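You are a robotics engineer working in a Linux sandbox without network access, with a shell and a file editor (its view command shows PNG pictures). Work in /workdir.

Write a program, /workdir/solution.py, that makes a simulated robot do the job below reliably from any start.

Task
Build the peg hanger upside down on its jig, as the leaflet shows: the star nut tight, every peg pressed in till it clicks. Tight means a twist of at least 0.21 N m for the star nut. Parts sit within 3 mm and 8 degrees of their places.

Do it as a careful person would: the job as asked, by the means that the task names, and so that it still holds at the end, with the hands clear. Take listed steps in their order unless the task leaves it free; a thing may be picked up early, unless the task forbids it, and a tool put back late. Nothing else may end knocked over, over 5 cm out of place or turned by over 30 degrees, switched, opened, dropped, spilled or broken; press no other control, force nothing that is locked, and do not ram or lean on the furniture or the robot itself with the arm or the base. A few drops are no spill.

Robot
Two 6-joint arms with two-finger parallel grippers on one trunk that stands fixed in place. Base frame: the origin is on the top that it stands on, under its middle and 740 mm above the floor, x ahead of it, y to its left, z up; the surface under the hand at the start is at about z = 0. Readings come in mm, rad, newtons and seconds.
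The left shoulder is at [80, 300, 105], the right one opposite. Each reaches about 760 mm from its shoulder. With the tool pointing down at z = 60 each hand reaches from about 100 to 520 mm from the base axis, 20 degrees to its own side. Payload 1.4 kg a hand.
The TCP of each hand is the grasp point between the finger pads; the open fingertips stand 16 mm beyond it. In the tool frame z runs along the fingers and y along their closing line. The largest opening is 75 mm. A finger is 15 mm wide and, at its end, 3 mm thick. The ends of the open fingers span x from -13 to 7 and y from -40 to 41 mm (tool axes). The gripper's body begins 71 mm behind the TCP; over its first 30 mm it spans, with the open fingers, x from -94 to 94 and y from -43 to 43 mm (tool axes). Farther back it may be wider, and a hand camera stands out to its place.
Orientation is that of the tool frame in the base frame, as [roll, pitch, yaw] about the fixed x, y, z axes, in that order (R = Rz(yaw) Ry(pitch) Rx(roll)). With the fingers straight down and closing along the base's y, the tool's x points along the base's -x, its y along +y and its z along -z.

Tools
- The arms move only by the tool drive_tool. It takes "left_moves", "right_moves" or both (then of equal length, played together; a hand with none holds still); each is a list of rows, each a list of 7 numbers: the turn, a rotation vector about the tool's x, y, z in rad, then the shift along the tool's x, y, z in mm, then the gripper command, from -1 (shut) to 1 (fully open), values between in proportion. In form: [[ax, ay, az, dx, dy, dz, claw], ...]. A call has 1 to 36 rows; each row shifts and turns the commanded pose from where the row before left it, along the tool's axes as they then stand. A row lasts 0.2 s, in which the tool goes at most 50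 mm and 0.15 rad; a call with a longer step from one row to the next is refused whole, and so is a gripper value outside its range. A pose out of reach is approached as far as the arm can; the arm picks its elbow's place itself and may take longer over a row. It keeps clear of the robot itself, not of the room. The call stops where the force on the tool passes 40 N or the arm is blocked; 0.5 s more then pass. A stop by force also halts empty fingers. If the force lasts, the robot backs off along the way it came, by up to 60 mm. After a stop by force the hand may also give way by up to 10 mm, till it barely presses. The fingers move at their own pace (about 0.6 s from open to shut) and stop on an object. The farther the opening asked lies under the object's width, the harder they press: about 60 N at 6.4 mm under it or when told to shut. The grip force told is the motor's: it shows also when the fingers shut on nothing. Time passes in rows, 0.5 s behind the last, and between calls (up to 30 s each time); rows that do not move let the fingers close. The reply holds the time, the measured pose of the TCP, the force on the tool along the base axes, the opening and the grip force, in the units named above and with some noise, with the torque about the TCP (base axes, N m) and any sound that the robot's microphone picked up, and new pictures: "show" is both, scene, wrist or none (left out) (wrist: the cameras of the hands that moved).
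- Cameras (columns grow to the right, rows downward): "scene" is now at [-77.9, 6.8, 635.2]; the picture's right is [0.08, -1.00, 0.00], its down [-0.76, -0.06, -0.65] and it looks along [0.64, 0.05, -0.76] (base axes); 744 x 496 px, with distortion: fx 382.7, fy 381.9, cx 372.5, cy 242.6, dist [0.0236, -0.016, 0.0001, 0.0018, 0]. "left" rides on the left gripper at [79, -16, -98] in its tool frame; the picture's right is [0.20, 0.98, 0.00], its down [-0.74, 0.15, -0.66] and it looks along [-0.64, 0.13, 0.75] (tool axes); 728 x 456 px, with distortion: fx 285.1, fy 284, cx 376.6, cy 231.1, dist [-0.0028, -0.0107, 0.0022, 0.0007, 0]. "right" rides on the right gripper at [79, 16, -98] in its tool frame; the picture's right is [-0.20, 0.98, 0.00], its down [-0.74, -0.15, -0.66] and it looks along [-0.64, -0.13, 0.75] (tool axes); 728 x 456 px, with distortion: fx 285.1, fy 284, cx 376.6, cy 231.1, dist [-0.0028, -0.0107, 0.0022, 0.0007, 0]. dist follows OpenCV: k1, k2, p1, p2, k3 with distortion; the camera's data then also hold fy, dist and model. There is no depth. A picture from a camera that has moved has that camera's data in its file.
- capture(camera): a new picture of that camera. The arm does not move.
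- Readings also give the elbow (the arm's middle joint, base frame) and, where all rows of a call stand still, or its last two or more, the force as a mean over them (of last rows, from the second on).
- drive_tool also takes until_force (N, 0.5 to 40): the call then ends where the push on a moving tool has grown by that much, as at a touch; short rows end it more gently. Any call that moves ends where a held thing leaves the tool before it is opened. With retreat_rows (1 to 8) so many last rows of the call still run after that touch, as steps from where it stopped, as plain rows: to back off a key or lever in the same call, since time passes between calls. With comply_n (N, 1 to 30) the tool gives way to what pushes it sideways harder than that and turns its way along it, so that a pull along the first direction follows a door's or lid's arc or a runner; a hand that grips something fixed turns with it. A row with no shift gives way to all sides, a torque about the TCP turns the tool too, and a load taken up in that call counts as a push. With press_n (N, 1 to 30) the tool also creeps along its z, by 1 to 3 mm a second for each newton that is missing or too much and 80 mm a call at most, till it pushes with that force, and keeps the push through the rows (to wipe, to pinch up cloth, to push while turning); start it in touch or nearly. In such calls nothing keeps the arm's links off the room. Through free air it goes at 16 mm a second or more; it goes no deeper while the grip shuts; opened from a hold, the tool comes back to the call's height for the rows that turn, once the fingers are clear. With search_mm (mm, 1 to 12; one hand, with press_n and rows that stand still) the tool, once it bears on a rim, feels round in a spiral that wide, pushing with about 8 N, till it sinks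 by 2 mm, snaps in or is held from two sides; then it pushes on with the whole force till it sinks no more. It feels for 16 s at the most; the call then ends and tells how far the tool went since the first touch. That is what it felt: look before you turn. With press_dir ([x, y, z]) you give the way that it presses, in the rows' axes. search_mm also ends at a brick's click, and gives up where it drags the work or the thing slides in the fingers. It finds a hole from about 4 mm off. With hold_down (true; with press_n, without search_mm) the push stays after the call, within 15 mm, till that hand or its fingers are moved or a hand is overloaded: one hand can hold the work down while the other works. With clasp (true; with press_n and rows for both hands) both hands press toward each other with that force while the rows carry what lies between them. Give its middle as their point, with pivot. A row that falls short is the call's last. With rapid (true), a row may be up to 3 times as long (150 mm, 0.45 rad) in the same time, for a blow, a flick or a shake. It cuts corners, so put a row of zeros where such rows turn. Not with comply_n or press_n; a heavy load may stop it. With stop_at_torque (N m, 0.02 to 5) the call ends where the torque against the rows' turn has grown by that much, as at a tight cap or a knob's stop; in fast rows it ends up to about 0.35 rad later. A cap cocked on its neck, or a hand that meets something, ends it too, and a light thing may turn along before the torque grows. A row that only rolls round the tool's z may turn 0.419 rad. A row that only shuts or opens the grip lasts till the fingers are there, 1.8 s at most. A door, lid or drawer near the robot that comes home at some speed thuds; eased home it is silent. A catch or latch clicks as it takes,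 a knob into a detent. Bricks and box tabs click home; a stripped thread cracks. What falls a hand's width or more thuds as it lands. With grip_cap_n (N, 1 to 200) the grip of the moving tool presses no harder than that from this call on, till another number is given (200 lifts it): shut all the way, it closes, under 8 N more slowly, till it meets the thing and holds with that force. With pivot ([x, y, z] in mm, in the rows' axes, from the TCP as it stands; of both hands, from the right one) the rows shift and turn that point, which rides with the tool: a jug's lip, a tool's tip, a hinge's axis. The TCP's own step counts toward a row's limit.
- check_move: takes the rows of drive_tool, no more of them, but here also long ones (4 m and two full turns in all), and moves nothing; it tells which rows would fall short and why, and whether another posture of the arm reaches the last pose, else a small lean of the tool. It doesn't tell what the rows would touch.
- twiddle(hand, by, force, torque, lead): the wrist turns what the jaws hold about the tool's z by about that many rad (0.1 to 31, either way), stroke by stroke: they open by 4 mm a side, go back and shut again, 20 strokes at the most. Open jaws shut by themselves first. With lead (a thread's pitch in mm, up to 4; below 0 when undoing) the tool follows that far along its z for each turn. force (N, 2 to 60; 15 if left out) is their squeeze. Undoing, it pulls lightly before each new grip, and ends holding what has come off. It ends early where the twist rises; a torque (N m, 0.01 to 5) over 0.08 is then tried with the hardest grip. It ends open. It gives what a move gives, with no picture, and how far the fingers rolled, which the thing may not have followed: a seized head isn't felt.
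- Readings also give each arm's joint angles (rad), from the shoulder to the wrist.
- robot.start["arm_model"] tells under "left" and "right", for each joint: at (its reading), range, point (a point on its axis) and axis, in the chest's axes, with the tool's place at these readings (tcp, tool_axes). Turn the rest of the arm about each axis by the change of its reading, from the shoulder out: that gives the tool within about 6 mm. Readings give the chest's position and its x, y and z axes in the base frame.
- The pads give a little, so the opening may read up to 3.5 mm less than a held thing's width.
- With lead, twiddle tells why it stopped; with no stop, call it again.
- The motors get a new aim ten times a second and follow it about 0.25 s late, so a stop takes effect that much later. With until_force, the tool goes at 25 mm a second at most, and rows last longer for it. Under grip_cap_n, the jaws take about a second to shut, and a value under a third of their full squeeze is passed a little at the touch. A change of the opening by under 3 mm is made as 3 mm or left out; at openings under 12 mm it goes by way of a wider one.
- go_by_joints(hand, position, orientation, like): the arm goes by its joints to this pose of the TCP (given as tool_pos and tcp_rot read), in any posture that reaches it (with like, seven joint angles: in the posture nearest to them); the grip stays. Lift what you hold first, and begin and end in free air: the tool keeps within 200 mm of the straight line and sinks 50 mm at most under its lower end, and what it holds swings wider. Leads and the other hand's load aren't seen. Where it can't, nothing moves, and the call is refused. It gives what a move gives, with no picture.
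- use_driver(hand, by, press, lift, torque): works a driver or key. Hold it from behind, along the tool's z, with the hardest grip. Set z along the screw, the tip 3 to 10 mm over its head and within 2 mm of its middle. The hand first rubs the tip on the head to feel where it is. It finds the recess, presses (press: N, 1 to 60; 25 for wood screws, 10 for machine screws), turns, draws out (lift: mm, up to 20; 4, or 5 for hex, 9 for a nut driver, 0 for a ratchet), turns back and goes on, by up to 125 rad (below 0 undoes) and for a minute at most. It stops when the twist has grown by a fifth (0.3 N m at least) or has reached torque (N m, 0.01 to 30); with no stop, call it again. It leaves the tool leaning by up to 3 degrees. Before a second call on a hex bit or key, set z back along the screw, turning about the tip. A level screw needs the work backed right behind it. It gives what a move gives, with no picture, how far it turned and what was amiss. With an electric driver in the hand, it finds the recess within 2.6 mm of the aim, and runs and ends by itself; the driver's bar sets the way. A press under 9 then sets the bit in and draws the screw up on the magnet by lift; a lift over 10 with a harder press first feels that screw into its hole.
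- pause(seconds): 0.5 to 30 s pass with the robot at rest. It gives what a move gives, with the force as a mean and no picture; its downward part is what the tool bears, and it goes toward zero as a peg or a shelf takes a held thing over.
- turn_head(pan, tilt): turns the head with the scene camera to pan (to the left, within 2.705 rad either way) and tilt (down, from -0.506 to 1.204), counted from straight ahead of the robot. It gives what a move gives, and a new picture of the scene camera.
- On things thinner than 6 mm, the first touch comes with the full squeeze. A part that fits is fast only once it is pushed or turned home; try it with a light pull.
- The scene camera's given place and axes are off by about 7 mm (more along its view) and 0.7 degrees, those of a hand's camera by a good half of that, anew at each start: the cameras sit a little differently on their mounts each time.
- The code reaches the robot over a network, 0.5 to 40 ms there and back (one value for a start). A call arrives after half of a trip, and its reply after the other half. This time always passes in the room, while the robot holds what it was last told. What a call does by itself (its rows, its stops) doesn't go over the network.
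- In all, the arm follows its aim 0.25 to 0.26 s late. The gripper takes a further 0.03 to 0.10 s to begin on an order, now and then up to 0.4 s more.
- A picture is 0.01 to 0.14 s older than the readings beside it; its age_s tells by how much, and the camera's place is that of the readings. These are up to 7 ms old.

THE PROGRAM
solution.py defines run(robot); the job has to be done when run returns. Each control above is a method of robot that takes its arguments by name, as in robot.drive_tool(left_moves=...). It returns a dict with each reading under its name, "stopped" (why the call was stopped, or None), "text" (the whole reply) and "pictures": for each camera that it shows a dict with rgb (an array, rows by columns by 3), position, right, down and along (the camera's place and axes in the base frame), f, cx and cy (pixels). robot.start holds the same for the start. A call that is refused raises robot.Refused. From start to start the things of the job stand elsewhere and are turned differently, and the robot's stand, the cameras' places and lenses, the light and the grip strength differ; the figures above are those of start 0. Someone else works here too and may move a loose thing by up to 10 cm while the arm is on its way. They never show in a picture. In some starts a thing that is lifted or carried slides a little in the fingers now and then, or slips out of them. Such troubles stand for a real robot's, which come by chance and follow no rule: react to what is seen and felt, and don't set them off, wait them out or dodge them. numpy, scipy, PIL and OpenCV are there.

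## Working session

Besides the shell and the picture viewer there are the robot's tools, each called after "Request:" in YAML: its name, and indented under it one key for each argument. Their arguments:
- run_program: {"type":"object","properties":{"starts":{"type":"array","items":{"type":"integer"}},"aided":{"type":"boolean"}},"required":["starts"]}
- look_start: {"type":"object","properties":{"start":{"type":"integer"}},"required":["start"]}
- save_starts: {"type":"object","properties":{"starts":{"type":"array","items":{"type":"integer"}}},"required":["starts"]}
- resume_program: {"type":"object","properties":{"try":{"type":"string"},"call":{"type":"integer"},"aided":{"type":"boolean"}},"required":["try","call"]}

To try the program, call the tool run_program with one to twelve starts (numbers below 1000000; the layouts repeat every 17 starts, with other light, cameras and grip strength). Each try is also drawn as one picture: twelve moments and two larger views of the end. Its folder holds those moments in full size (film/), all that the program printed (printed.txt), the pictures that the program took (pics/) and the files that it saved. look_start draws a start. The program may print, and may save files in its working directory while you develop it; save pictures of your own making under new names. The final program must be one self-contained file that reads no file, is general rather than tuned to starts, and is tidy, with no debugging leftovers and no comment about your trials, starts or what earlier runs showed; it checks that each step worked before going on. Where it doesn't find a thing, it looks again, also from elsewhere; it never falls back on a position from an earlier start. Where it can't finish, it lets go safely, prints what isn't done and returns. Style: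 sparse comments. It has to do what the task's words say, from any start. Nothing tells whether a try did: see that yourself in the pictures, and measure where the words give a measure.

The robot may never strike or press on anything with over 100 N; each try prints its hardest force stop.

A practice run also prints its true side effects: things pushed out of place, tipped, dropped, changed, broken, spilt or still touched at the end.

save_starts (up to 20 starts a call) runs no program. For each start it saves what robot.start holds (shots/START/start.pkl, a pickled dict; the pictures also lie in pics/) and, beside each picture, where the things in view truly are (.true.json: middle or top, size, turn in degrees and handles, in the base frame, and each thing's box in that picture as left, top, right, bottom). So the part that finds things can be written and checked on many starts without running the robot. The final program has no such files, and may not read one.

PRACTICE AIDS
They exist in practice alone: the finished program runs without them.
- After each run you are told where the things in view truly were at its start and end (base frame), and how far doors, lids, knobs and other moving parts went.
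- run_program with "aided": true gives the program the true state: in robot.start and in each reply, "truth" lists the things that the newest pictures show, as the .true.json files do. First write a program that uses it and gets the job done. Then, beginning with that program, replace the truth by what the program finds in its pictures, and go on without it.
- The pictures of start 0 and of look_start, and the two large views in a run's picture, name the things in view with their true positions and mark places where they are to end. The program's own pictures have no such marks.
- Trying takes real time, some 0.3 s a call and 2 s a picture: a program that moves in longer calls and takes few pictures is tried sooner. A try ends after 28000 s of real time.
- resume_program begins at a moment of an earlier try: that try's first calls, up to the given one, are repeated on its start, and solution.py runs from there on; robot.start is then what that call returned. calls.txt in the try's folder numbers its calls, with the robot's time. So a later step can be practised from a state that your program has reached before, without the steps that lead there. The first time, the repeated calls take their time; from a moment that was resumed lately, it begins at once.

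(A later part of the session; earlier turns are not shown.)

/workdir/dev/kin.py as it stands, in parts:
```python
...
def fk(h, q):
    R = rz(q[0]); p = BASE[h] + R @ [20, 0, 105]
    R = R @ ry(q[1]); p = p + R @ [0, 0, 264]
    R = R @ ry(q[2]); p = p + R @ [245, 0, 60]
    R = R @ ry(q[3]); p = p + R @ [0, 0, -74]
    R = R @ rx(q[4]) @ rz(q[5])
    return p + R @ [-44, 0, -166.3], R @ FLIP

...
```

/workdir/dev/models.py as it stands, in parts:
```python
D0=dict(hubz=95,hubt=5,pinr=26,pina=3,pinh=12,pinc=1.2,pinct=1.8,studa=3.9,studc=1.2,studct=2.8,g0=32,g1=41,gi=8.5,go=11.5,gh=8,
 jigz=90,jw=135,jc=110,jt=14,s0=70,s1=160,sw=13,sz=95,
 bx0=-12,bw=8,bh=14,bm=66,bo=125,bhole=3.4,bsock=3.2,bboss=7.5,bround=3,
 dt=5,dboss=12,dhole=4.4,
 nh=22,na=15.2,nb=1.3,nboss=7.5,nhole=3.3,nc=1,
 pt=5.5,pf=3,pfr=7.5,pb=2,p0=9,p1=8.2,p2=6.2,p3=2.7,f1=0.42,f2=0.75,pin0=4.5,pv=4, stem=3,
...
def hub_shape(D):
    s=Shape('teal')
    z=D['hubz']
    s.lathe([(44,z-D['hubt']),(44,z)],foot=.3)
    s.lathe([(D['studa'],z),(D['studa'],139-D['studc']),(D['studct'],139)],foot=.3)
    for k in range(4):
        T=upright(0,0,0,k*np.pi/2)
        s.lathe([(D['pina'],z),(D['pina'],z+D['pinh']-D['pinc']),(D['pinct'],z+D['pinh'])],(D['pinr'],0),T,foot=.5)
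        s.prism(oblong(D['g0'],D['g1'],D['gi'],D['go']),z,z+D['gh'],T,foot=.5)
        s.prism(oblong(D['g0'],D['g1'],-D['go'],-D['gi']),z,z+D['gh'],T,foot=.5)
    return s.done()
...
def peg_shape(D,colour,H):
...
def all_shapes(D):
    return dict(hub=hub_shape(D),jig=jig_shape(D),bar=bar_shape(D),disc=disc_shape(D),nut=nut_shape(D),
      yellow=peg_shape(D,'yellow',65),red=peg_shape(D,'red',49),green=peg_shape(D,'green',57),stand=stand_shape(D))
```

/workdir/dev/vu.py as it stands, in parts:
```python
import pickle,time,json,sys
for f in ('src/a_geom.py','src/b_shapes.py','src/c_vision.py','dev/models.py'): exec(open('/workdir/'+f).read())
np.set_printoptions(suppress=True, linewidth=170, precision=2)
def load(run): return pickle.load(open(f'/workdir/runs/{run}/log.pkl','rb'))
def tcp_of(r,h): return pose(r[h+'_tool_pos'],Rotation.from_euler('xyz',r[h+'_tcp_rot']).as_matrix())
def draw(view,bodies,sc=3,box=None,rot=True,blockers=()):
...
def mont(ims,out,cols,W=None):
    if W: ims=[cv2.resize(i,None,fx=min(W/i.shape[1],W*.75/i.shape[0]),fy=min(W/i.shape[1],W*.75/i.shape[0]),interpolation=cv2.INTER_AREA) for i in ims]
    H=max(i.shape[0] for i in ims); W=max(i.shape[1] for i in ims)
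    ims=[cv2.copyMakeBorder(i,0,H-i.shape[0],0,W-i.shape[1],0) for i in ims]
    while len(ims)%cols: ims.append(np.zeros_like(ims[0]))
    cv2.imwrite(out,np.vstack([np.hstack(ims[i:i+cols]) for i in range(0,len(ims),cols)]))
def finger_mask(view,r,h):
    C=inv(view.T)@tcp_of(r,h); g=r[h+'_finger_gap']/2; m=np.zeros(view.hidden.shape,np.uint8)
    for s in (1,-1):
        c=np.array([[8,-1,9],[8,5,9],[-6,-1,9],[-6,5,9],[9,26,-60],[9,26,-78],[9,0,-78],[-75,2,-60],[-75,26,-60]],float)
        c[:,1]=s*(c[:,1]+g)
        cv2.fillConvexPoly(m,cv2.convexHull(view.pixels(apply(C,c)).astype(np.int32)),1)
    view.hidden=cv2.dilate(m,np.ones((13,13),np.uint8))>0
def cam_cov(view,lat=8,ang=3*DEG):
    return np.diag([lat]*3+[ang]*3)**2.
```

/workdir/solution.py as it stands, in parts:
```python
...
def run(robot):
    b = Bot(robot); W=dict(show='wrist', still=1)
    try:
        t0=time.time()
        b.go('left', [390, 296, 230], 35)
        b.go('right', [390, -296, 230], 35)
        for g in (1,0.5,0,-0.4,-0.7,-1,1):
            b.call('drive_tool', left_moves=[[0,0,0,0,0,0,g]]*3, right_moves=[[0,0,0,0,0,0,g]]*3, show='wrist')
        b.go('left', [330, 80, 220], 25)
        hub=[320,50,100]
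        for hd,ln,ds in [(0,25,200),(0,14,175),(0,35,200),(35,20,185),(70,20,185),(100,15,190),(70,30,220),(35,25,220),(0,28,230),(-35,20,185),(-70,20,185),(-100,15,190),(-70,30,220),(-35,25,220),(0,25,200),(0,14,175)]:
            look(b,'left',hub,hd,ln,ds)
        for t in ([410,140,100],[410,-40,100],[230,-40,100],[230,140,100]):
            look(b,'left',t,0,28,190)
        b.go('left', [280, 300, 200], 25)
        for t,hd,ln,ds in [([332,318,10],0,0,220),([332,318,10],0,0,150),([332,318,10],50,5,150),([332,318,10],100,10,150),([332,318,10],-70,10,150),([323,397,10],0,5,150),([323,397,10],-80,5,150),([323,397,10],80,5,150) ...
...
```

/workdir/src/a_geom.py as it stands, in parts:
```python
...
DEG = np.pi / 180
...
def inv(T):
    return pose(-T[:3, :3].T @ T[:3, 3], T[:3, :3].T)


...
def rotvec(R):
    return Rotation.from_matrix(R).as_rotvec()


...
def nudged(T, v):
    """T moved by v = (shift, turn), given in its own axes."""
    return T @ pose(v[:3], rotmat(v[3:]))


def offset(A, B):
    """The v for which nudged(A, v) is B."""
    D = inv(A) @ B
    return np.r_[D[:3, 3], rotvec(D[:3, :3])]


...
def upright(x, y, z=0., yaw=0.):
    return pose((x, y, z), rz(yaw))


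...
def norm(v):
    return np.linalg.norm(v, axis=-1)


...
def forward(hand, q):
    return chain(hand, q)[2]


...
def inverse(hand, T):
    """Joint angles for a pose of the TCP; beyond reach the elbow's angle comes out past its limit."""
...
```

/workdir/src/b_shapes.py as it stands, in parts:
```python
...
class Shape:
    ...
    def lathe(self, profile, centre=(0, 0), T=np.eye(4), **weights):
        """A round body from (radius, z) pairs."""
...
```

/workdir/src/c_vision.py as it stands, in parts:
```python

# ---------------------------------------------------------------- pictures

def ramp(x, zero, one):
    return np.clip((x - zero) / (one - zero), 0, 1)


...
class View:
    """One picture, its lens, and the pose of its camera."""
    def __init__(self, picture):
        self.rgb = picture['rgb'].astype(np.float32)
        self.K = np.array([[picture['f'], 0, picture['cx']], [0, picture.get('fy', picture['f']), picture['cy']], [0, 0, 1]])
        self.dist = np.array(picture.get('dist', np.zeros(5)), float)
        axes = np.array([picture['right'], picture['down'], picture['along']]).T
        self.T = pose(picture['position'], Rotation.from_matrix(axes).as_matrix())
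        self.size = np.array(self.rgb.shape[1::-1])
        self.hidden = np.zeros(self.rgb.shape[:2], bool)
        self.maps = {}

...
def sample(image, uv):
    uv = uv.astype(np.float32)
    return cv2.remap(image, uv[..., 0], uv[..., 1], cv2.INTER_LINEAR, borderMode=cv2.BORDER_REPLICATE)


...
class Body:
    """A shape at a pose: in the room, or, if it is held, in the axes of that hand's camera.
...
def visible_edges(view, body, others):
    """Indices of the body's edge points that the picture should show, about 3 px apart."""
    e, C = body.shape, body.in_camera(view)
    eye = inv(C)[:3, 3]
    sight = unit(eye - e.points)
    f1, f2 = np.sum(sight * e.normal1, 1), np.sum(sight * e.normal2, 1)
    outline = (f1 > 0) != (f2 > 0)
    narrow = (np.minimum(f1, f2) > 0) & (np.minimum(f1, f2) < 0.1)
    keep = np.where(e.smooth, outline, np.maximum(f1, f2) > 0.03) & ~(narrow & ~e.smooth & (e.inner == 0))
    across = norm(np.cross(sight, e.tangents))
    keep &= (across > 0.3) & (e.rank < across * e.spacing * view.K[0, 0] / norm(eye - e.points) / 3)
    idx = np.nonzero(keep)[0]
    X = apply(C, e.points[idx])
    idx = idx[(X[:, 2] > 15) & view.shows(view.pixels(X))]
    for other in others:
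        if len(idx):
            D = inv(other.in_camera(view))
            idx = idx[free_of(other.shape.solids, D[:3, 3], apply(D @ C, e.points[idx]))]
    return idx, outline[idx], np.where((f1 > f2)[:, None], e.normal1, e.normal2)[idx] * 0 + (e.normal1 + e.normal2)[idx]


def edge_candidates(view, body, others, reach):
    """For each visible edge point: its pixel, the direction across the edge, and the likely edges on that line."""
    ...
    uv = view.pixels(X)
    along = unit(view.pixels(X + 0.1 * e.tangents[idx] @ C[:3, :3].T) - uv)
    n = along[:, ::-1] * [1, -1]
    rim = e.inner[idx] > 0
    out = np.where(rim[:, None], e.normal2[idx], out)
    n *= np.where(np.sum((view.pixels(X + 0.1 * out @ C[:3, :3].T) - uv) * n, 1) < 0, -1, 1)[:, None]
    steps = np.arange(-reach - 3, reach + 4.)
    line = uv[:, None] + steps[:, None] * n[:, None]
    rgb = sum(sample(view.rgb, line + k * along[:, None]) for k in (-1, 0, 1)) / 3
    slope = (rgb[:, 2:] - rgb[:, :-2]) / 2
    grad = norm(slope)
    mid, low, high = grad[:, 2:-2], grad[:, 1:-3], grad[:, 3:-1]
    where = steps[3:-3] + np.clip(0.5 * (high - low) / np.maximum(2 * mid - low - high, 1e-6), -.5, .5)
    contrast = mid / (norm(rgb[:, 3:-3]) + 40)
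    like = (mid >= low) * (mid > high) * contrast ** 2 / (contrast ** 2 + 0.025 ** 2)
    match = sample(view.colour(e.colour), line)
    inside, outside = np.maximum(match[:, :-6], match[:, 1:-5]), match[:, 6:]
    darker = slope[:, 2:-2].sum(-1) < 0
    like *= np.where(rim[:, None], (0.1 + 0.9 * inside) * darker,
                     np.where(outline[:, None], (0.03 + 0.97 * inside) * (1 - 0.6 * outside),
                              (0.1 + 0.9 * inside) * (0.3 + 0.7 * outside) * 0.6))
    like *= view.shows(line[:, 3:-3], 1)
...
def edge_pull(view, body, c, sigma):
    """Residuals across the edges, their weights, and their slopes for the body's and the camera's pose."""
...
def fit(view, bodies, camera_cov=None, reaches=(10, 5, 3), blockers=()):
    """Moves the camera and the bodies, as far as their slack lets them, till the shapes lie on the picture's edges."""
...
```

View /tmp/m.png

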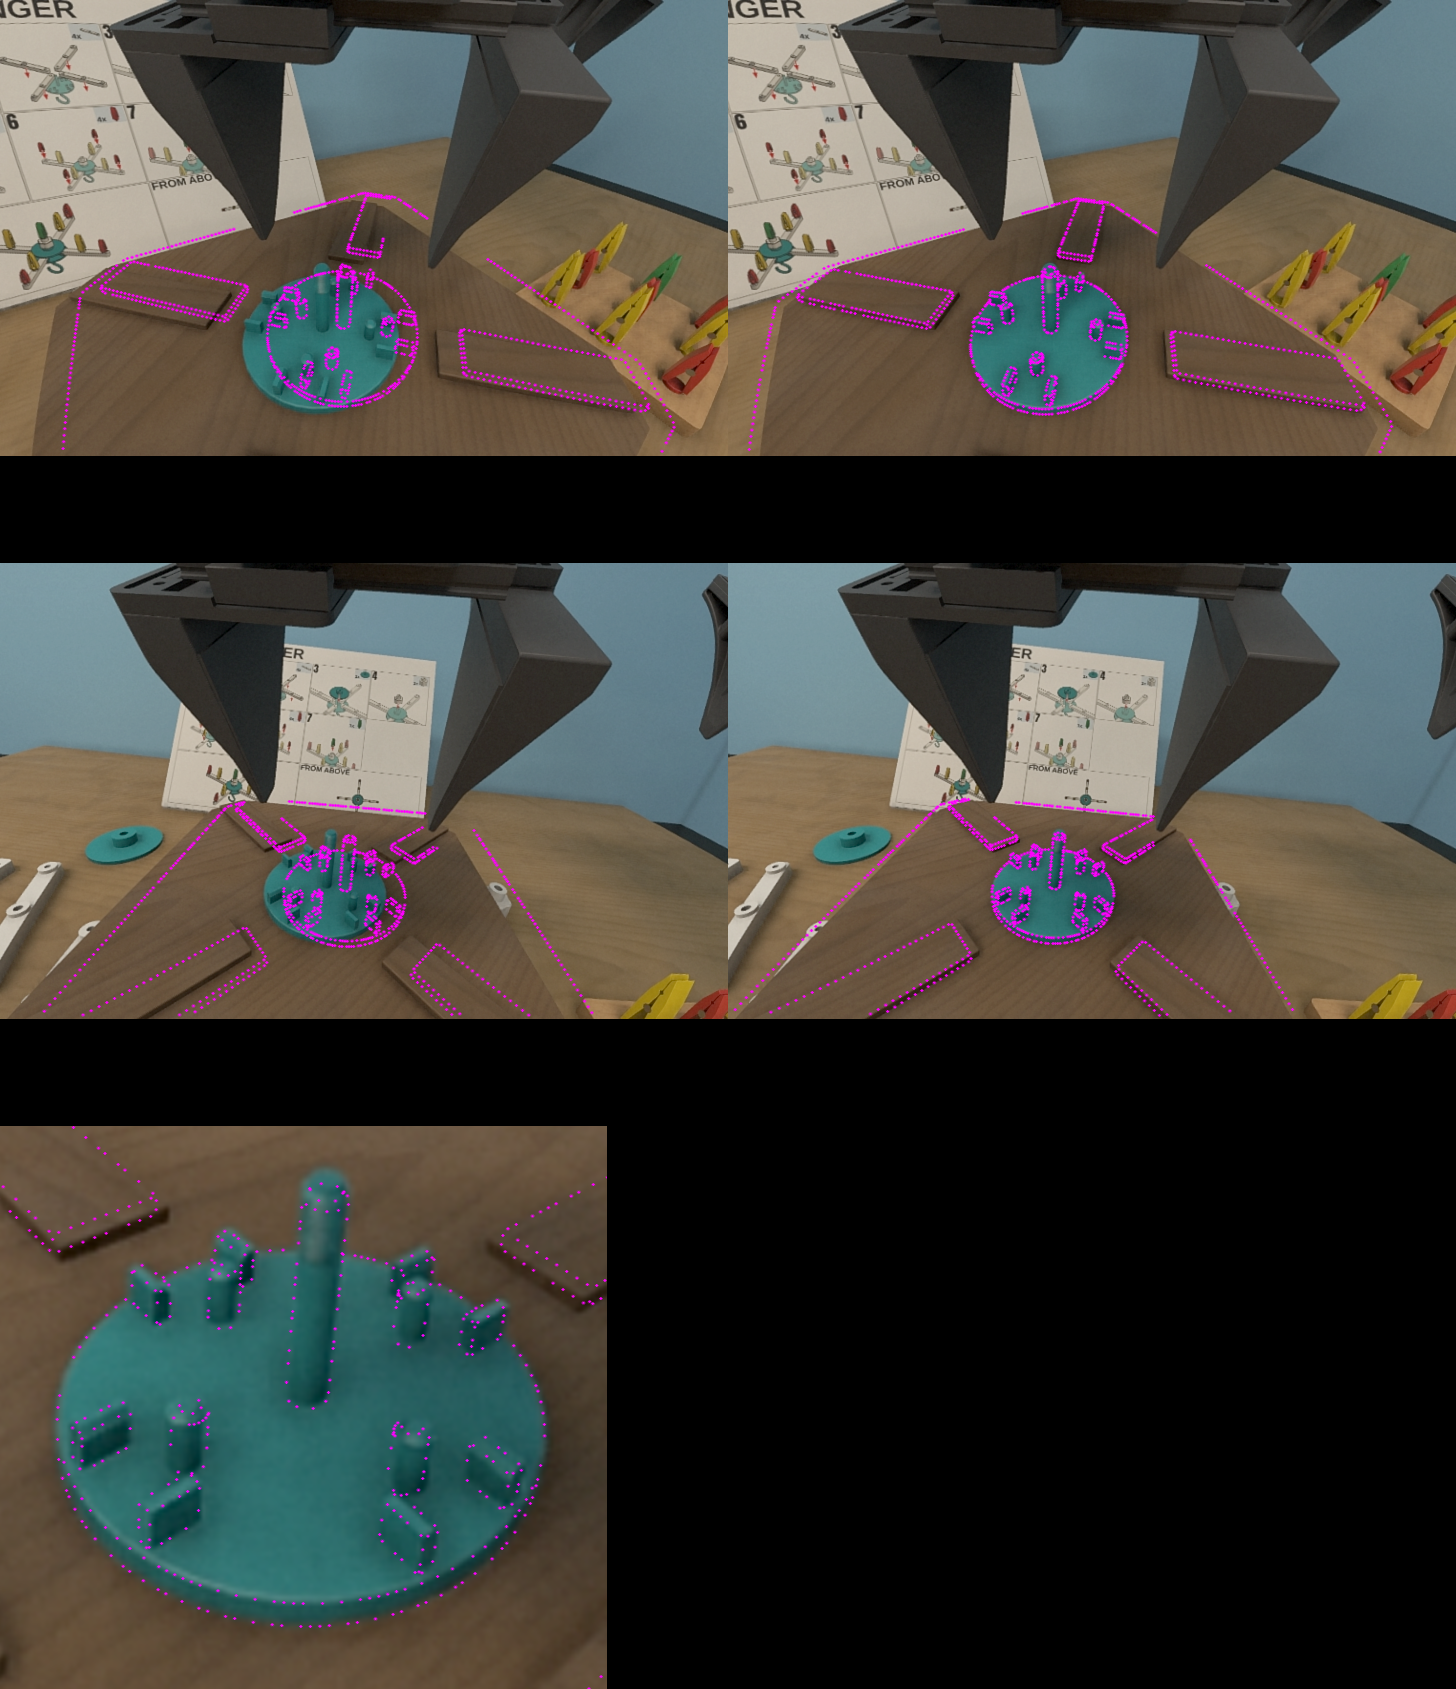

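```bash
cd /workdir; python3 - <<'EOF'
s=open('dev/models.py').read()
s=s.replace("s.lathe([(44,z-D['hubt']),(44,z)],foot=.3)","s.lathe([(44,z-D['hubt']),(44,z-D['hubc']),(44-D['hubc'],z)],foot=.3)").replace("D0=dict(hubz=95,","D0=dict(hubc=.8,hubz=93,").replace("jigz=90,jw=135,jc=110","jigz=88,jw=133,jc=108").replace("sz=95","sz=93").replace('s0=70','s0=67').replace('sw=13','sw=14')
open('dev/models.py','w').write(s)
EOF
cat > dev/bundle.py <<'EOF'
exec(open('/workdir/dev/vu.py').read())
def bundle(D,keys,builders,items,its=8,reaches=(6,5,4,3,3,3,3,3,3,3,3,3),covf=cam_cov,free=None,verbose=True):
    # items: list of (view, [(name,T or key into free,held)], T0) ; free: dict key->[T,slack]
    free=free or {}; fk=list(free); T00={k:free[k][0].copy() for k in fk}
    for it in range(its):
        S={n:f(D) for n,f in builders.items()}
        dP={n:{} for n in S}
        for k in keys:
            for n,f in builders.items():
                for eps in (1e-4,-1e-4):
                    s2=f({**D,k:D[k]+eps})
                    if len(s2.points)==len(S[n].points): break
                d=(s2.points-S[n].points)/eps
                if np.abs(d).max()>1e-6: dP[n][k]=d
        nk=len(keys); nf=6*len(fk); N=nk+nf+6*len(items); H=np.zeros((N,N)); g=np.zeros(N); stats={}
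        reach=reaches[it]; sig=max(.6,reach*.3)
        for vi,(v,objs,T0) in enumerate(items):
            B=[Body(S[n],free[T][0] if isinstance(T,str) else T,held=held) for n,T,held in objs]
            s=slice(nk+nf+6*vi,nk+nf+6*vi+6)
            Pi=np.linalg.inv(covf(v)); H[s,s]+=Pi; g[s]-=Pi@offset(T0,v.T)
            for b,(n,T,held) in zip(B,objs):
                c=edge_candidates(v,b,B,reach)
                if c is None: continue
                res,w,own,cam=edge_pull(v,b,c,sig)
                J=np.zeros((len(w),N))
                if not held: J[:,s]=cam
                if isinstance(T,str): k=nk+6*fk.index(T); J[:,k:k+6]=own
                for k,d in dP[n].items(): J[:,keys.index(k)]=np.sum(own[:,:3]*d[c['idx']],1)
                stats.setdefault(n,[]).append((w.mean(),np.sqrt(np.sum(w*res**2)/w.sum())))
                w=w*c['weight']; H+=J.T@(J*w[:,None]); g+=J.T@(w*res)
        for i,k in enumerate(fk):
            s=slice(nk+6*i,nk+6*i+6); Pi=np.diag(np.array(free[k][1])**-2.); H[s,s]+=Pi; g[s]-=Pi@offset(T00[k],free[k][0])
        for i,k in enumerate(keys): H[i,i]+=(1/.03**2 if k in('f1','f2','f3') else 1/1.**2)
        x=np.linalg.solve(H,g)
        for i,k in enumerate(keys): D[k]+=x[i]
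        for i,k in enumerate(fk): free[k][0]=nudged(free[k][0],x[nk+6*i:nk+6*i+6])
        for vi,(v,_,_) in enumerate(items): v.T=nudged(v.T,x[nk+nf+6*vi:nk+nf+6*vi+6])
    print({n:np.mean(s,0).round(2).tolist() for n,s in stats.items()})
    print({k:round(float(D[k]),2) for k in keys})
    return {n:f(D) for n,f in builders.items()}
def getD():
    try: return {**D0,**json.load(open('/workdir/dev/D.json'))}
    except FileNotFoundError: return dict(D0)
def putD(D): json.dump({k:float(v) for k,v in D.items()},open('/workdir/dev/D.json','w'))
def hand_of(kw): return 'left' if 'left_moves' in kw else 'right'
EOF
cat > /tmp/t.py <<'EOF'
exec(open('dev/bundle.py').read())
D=dict(D0); S=all_shapes(D)
st,log=load('005_start0'); H=upright(320,50,0,-45*DEG); items=[];meta=[]
for i in list(range(10,23))+[24,25]+list(range(40,47)):
    r=log[i][2]; h=hand_of(log[i][1]); v=View(r['pictures'][h]); finger_mask(v,r,h); T0=v.T.copy()
    B=[Body(S['hub'],H),Body(S['jig'],H)]
    fit(v,B[:1],cam_cov(v),(30,20,10,5,3))
    if B[0].support>.5: items.append((v,[('hub',H,0),('jig',H,0)],T0)); meta.append((i,h))
    else: print('bad',i,B[0].support)
keys='hubc hubz hubt pinr pina pinh pinc pinct studa studc studct g0 g1 gi go gh jigz jw jc s0 s1 sw sz'.split()
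S=bundle(D,keys,dict(hub=hub_shape,jig=jig_shape),items,12,(8,8,8,6,5,4,4,3,3,3,3,3))
putD(D)
for (v,_,T0),(i,h) in zip(items,meta):
    T=tcp_of(log[i][2],h); Tt=v.T@inv(T0)@T
    print(i,h,(Tt[:3,3]-T[:3,3]).round(1),(rotvec(Tt[:3,:3]@T[:3,:3].T)/DEG).round(2),'dq',((inverse(h,Tt)-inverse(h,T))/DEG).round(2))
B=[Body(S['hub'],H),Body(S['jig'],H)]
mont([draw(items[1][0],B,4,[0]),draw(items[16][0],B,4,[0]),draw(items[5][0],B,1),draw(items[14][0],B,1)],'/tmp/m.png',2)
pickle.dump([(i,h,v.T) for (v,_,_),(i,h) in zip(items,meta)],open('/tmp/jigviews.pkl','wb'))
EOF
time python3 /tmp/t.py
```

```text
bad 24 0.326182556017048
bad 42 0.2837509519287359
{'hub': [0.79, 0.44], 'jig': [0.77, 0.4]}
{'hubc': -0.0, 'hubz': 93.09, 'hubt': 4.53, 'pinr': 27.09, 'pina': 2.86, 'pinh': 11.2, 'pinc': -0.02, 'pinct': 2.9, 'studa': 3.76, 'studc': 0.88, 'studct': 3.57, 'g0': 31.97, 'g1': 41.23, 'gi': 9.29, 'go': 12.06, 'gh': 8.37, 'jigz': 88.2, 'jw': 131.14, 'jc': 104.66, 's0': 65.61, 's1': 160.83, 'sw': 13.73, 'sz': 92.81}
10 left [ -3.  -10.1  -2.1] [-1.12 -1.96 -1.11] dq [-2.   -1.02  2.06 -3.21  0.94  0.54]
11 left [ -4.8 -10.9  -3.9] [-1.34 -1.87 -1.35] dq [-1.96 -1.47  2.98 -3.78  0.54  0.48]
12 left [ -3.3 -10.2   0.4] [-0.98 -2.05 -1.08] dq [-2.37 -0.79  1.42 -2.75  1.4   0.57]
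13 left [ -2.5 -10.5  -3.1] [-1.35 -1.63 -1.2 ] dq [-1.62 -0.84  2.04 -3.23  0.42  0.32]
14 left [-1.  -9.1 -4.2] [-1.66 -1.47 -1.12] dq [-1.07 -1.14  2.62 -3.71  0.02 -0.05]
15 left [ -2.8 -10.6  -3. ] [-1.37 -1.42 -0.99] dq [-1.71 -0.55  1.69 -2.9   0.56  0.59]
16 left [ -4.7 -11.3  -1.2] [-1.08 -2.11 -1.27] dq [-2.75 -1.08  1.9  -3.03  1.42  0.91]
17 left [-5.2 -9.9 -3. ] [-1.11 -2.31 -1.15] dq [-2.2  -1.9   3.28 -3.99  1.03  0.79]
18 left [-5.6 -8.5 -3.9] [-1.27 -2.49 -1.2 ] dq [-1.98 -2.72  4.57 -4.79  0.74  0.73]
19 left [-4.5 -9.9 -2.2] [-1.26 -2.36 -1.42] dq [-2.19 -2.06  3.16 -3.91  0.67  0.6 ]
20 left [ -3.2 -10.1  -1.9] [-1.12 -2.02 -1.06] dq [-2.06 -1.06  2.09 -3.23  1.03  0.6 ]
21 left [ -4.6 -10.4  -4.2] [-1.3  -1.92 -1.32] dq [-1.9  -1.56  3.17 -3.88  0.58  0.44]
22 left [-0.8 -7.8 -0.4] [-0.53 -2.37 -1.26] dq [-1.48 -1.63  2.51 -3.26  0.59 -0.07]
25 left [ -4.5 -10.9  -0.9] [-1.19 -2.08 -1.22] dq [-4.12 -1.22  1.51 -2.53  2.03  2.19]
40 right [-0.5 14.4 -0.1] [ 0.77 -1.79  0.46] dq [ 1.76  1.01 -0.84 -1.81 -1.48 -0.72]
41 right [-1.8 15.8 -2.5] [ 0.75 -1.69  0.78] dq [ 1.81  1.26 -1.14 -1.7  -1.23 -0.68]
43 right [-4.  16.6 -0.9] [ 1.06 -0.82  1.33] dq [ 2.1   0.82 -0.43 -2.   -0.17 -0.82]
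44 right [ 3.1 11.1 -1.8] [ 0.68 -1.46  0.65] dq [ 0.81  1.21 -1.08 -1.53 -0.87  0.13]
45 right [ 1.3 12.2 -0.2] [ 0.62 -1.38  0.73] dq [ 1.03  1.42 -1.38 -1.24 -1.01  0.1 ]
46 right [-2.  15.4  0.2] [ 0.79 -1.81  0.7 ] dq [ 2.01  1.02 -0.92 -1.76 -1.5  -0.73]
real	0m15.035s
user	0m17.952s
sys	0m0.284s
```

View /tmp/m.png

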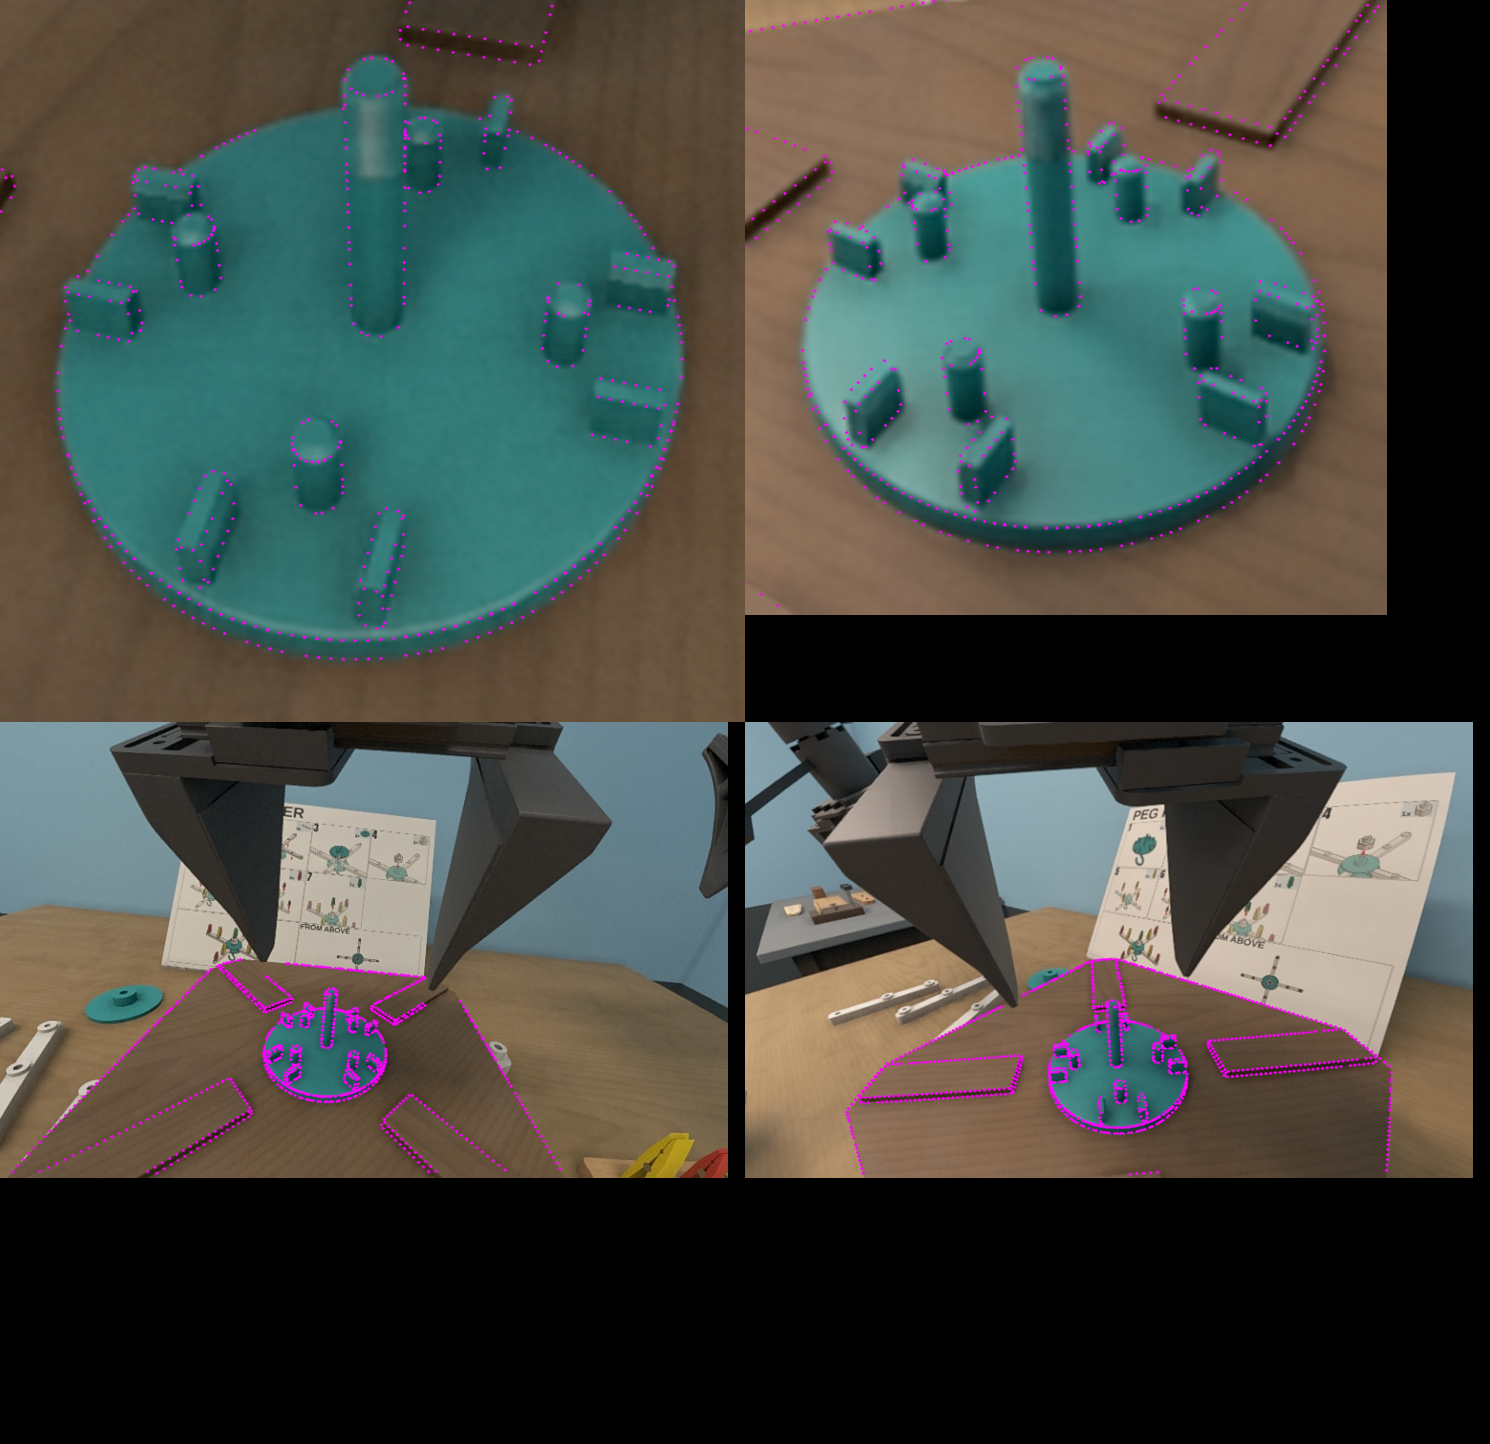

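```bash
cd /workdir; python3 - <<'EOF'
s=open('dev/models.py').read()
s=s.replace("s.lathe([(44,z-D['hubt']),(44,z-D['hubc']),(44-D['hubc'],z)],foot=.3)","s.lathe([(D['hubr'],z-D['hubt']),(D['hubr'],z)],foot=.3)").replace("D0=dict(","D0=dict(hubr=44,studz=139,")
s=s.replace("(D['studa'],139-D['studc']),(D['studct'],139)]","(D['studa'],D['studz']-D['studc']),(D['studct'],D['studz'])]")
open('dev/models.py','w').write(s)
s=open('src/c_vision.py').read()
s=s.replace("""    rgb = sum(sample(view.rgb, line""","""    rgb = sum(sample(view.light, line""").replace("contrast = mid / (norm(rgb[:, 3:-3]) + 40)","contrast = mid / (norm(rgb[:, 3:-3]) + 40 / GAMMA ** 3) / GAMMA")
s=s.replace("        self.K = np","        self.light = 255 * (self.rgb / 255) ** GAMMA\n        self.K = np").replace("def ramp(","GAMMA = 1.\n\n\ndef ramp(")
open('src/c_vision.py','w').write(s)
EOF
cat > /tmp/t.py <<'EOF'
exec(open('dev/bundle.py').read())
st,log=load('005_start0'); H=upright(320,50,0,-45*DEG)
JV=pickle.load(open('/tmp/jigviews.pkl','rb'))
for GAMMA in (1.,1.6,2.2):
  for hand in HANDS:
    D=getD(); D.update(pinc=1.,pinct=2.,studc=1.2,studct=2.7,jw=130,jc=104,s0=65,s1=160,hubr=43.7); items=[]
    for i,h,T in JV:
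        if h!=hand: continue
        r=log[i][2]; v=View(r['pictures'][h]); finger_mask(v,r,h); T0=v.T.copy(); v.T=T
        items.append((v,[('hub',H,0),('jig',H,0)],T0))
    print(GAMMA,hand)
    keys='hubr studz hubt pinr pina pinh studa g0 g1 gi go gh jigz jc s0 s1 sw sz'.split()
    S=bundle(D,keys,dict(hub=hub_shape,jig=jig_shape),items,5,(4,3,3,3,3,3))
EOF
time python3 /tmp/t.py
```

```text
1.0 left
{'hub': [0.79, 0.45], 'jig': [0.79, 0.34]}
{'hubr': 43.63, 'studz': 139.31, 'hubt': 4.48, 'pinr': 26.89, 'pina': 2.8, 'pinh': 12.16, 'studa': 3.75, 'g0': 31.78, 'g1': 40.91, 'gi': 9.36, 'go': 11.96, 'gh': 8.36, 'jigz': 88.26, 'jc': 101.86, 's0': 65.07, 's1': 159.34, 'sw': 13.64, 'sz': 92.83}
1.0 right
{'hub': [0.8, 0.47], 'jig': [0.77, 0.39]}
{'hubr': 43.6, 'studz': 139.35, 'hubt': 4.64, 'pinr': 26.94, 'pina': 2.77, 'pinh': 11.96, 'studa': 3.6, 'g0': 31.67, 'g1': 40.93, 'gi': 9.34, 'go': 11.95, 'gh': 8.28, 'jigz': 88.24, 'jc': 102.21, 's0': 65.04, 's1': 159.49, 'sw': 13.58, 'sz': 92.77}
1.6 left
{'hub': [0.79, 0.47], 'jig': [0.79, 0.34]}
{'hubr': 43.56, 'studz': 139.32, 'hubt': 4.68, 'pinr': 26.86, 'pina': 2.8, 'pinh': 12.18, 'studa': 3.76, 'g0': 31.76, 'g1': 40.91, 'gi': 9.38, 'go': 11.96, 'gh': 8.37, 'jigz': 88.26, 'jc': 101.89, 's0': 65.09, 's1': 159.32, 'sw': 13.62, 'sz': 92.89}
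1.6 right
{'hub': [0.79, 0.47], 'jig': [0.77, 0.39]}
{'hubr': 43.49, 'studz': 139.31, 'hubt': 4.93, 'pinr': 26.91, 'pina': 2.79, 'pinh': 12.02, 'studa': 3.66, 'g0': 31.63, 'g1': 40.93, 'gi': 9.35, 'go': 11.96, 'gh': 8.33, 'jigz': 88.18, 'jc': 102.29, 's0': 65.04, 's1': 159.41, 'sw': 13.55, 'sz': 92.85}
2.2 left
{'hub': [0.78, 0.47], 'jig': [0.79, 0.35]}
{'hubr': 43.52, 'studz': 139.31, 'hubt': 5.02, 'pinr': 26.85, 'pina': 2.81, 'pinh': 12.19, 'studa': 3.77, 'g0': 31.75, 'g1': 40.88, 'gi': 9.39, 'go': 11.95, 'gh': 8.38, 'jigz': 88.28, 'jc': 101.89, 's0': 65.11, 's1': 159.31, 'sw': 13.6, 'sz': 92.94}
2.2 right
{'hub': [0.79, 0.48], 'jig': [0.77, 0.39]}
{'hubr': 43.42, 'studz': 139.26, 'hubt': 5.14, 'pinr': 26.87, 'pina': 2.8, 'pinh': 12.04, 'studa': 3.71, 'g0': 31.59, 'g1': 40.89, 'gi': 9.36, 'go': 11.95, 'gh': 8.34, 'jigz': 88.16, 'jc': 102.31, 's0': 65.02, 's1': 159.33, 'sw': 13.52, 'sz': 92.93}
real	0m22.912s
user	0m28.059s
sys	0m0.328s
```

```bash
cd /workdir; python3 - <<'EOF'
s=open('src/c_vision.py').read()
s=s.replace("sample(view.light, line","sample(view.rgb, line").replace("contrast = mid / (norm(rgb[:, 3:-3]) + 40 / GAMMA ** 3) / GAMMA","contrast = mid / (norm(rgb[:, 3:-3]) + 40)")
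s=s.replace("        self.light = 255 * (self.rgb / 255) ** GAMMA\n","").replace("GAMMA = 1.\n\n\n","")
s=s.replace("np.where((f1 > f2)[:, None], e.normal1, e.normal2)[idx] * 0 + (e.normal1 + e.normal2)[idx]","(e.normal1 + e.normal2)[idx]")
open('src/c_vision.py','w').write(s)
EOF
cat > /tmp/t.py <<'EOF'
exec(open('dev/bundle.py').read())
st,log=load('005_start0'); H=upright(320,50,0,-45*DEG)
D=getD(); D.update(pinc=1.,pinct=2.,studc=1.2,studct=2.7,jw=130.4,jc=102.3,s0=65.25,s1=159.9,hubr=43.75,studz=139.3,hubt=4.6,pinr=27,pina=2.8,pinh=12.1,studa=3.7,g0=31.85,g1=41.05,gi=9.35,go=12,gh=8.3,jigz=88.2,sw=13.65,sz=92.85,hubz=93)
S=all_shapes(D)
JV=pickle.load(open('/tmp/jigviews.pkl','rb'))
dq={h:np.mean([inverse(h,T@inv(View(log[i][2]['pictures'][h]).T)@tcp_of(log[i][2],h))-inverse(h,tcp_of(log[i][2],h)) for i,hh,T in JV if hh==h],0) for h in HANDS}
def view(i,h):
    r=log[i][2]; v=View(r['pictures'][h]); finger_mask(v,r,h); T=tcp_of(r,h)
    v.T=forward(h,inverse(h,T)+dq[h])@inv(T)@v.T; return v
th=json.load(open('shots/0/pics/000_scene.true.json'))['things']
free={};objs=[]
for k,t in enumerate(th):
    n={'hanger arm':'bar','lock disc':'disc','star nut':'nut','peg stand':'stand'}.get(t['name']) or t['name'].split()[-2]
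    T=upright(*t['centre'][:2],15 if t['name'].endswith('peg') else 0,t['yaw']*DEG)
    if n=='bar': T=T@upright(-61,0)
    free[f'{n}{k}']=[T,[.3,.3,.01,.0001,.0001,.3*DEG]]; objs.append((n,f'{n}{k}',0))
items=[];ims=[]
for i in range(27,38):
    v=view(i,'left'); T0=v.T.copy(); O=[o for o in objs if o[0] in('bar','disc')]
    B=[Body(S[n],free[k][0]) for n,k,_ in O]
    fit(v,B,cam_cov(v,4,1.5*DEG),(20,10,5,3)); print(i,[round(b.support,2) for b in B],end=' ')
    items.append((v,O,T0))
S.update(bundle(D,'bx0 bw bh bm bo bhole bsock bboss bround dt dboss dhole'.split(),dict(bar=bar_shape,disc=disc_shape),items,10,(6,6,5,5,4,4,3,3,3,3),free=free))
out=[(i,'left',v.T) for i,(v,_,_) in zip(range(27,38),items)]
for j,b in ((3,[1]),(8,[4])):
    v,O,_=items[j]; ims.append(draw(v,[Body(S[n],free[k][0]) for n,k,_ in O],3,b))
items=[]; idx=[49,50,51,52]+list(range(54,63)); idx=[48,49,51,52]+list(range(54,63))
for i in idx:
    v=view(i,'right'); T0=v.T.copy(); O=[o for o in objs if o[0] not in('bar','disc')]
    B=[Body(S[n],free[k][0]) for n,k,_ in O]
    fit(v,B,cam_cov(v,4,1.5*DEG),(20,10,5,3)); print(i,round(np.average([b.support for b in B],weights=[b.seen for b in B]),2),end=' ')
    items.append((v,O,T0))
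from functools import partial
D.update(pin1=2,f3=.3)
bl=dict(nut=nut_shape,stand=stand_shape,yellow=lambda D:peg_shape(D,'yellow',65),red=lambda D:peg_shape(D,'red',49),green=lambda D:peg_shape(D,'green',57))
S.update(bundle(D,'nh na nb nboss nhole pt pf pfr pb p0 p1 p2 p3 f1 f2 pin0 pin1 f3 pv stw str'.split(),bl,items,8,(5,5,4,4,3,3,3,3),free=free))
out+=[(i,'right',v.T) for i,(v,_,_) in zip(idx,items)]
putD(D); pickle.dump(out,open('/tmp/tableviews.pkl','wb'))
for j,b in ((2,[8]),(9,[1,5,9])):
    v,O,_=items[j]; ims.append(draw(v,[Body(S[n],free[k][0]) for n,k,_ in O],5,b))
mont(ims,'/tmp/m.png',2,730)
EOF
time python3 /tmp/t.py
```

```text
27 [np.float64(0.75), np.float64(0.59), np.float64(0.49), np.float64(0.7), np.float64(0.69)] 28 [np.float64(0.64), np.float64(0.66), np.float64(0.5), np.float64(0.47), np.float64(0.71)] 29 [0.0, np.float64(0.63), np.float64(0.67), np.float64(0.7), np.float64(0.77)] 30 [np.float64(0.17), np.float64(0.53), np.float64(0.65), np.float64(0.56), np.float64(0.68)] 31 [np.float64(0.62), np.float64(0.65), np.float64(0.62), 0.0, np.float64(0.75)] 32 [0.0, np.float64(0.75), np.float64(0.61), np.float64(0.74), np.float64(0.39)] 33 [np.float64(0.75), np.float64(0.65), np.float64(0.6), np.float64(0.25), np.float64(0.56)] 34 [0.0, 0.0, np.float64(0.63), np.float64(0.52), 0.0] 35 [0.0, np.float64(0.64), np.float64(0.6), 0.0, np.float64(0.67)] 36 [0.0, np.float64(0.09), np.float64(0.45), 0.0, np.float64(0.39)] 37 [np.float64(0.29), 0.0, 0.0, 0.0, np.float64(0.68)] {'bar': [0.79, 0.49], 'disc': [0.84, 0.34]}
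{'bx0': -11.18, 'bw': 7.96, 'bh': 13.68, 'bm': 63.07, 'bo': 123.05, 'bhole': 3.5, 'bsock': 2.9, 'bboss': 7.88, 'bround': 4.45, 'dt': 4.78, 'dboss': 12.91, 'dhole': 4.41}
48 0.62 49 0.38 51 0.41 52 0.56 54 0.53 55 0.54 56 0.6 57 0.57 58 0.61 59 0.55 60 0.5 61 0.5 62 0.57 {'nut': [0.71, 0.7], 'stand': [0.79, 0.32], 'yellow': [0.78, 0.55], 'red': [0.76, 0.74], 'green': [0.8, 0.5]}
{'nh': 20.8, 'na': 16.06, 'nb': 1.39, 'nboss': 8.76, 'nhole': 3.77, 'pt': 6.56, 'pf': 4.88, 'pfr': 7.3, 'pb': 4.2, 'p0': 8.81, 'p1': 7.24, 'p2': 5.99, 'p3': 2.4, 'f1': 0.55, 'f2': 0.71, 'pin0': 5.69, 'pin1': 2.45, 'f3': 0.35, 'pv': 2.69, 'stw': 77.76, 'str': 4.79}
real	0m14.858s
user	0m18.874s
sys	0m0.268s
```

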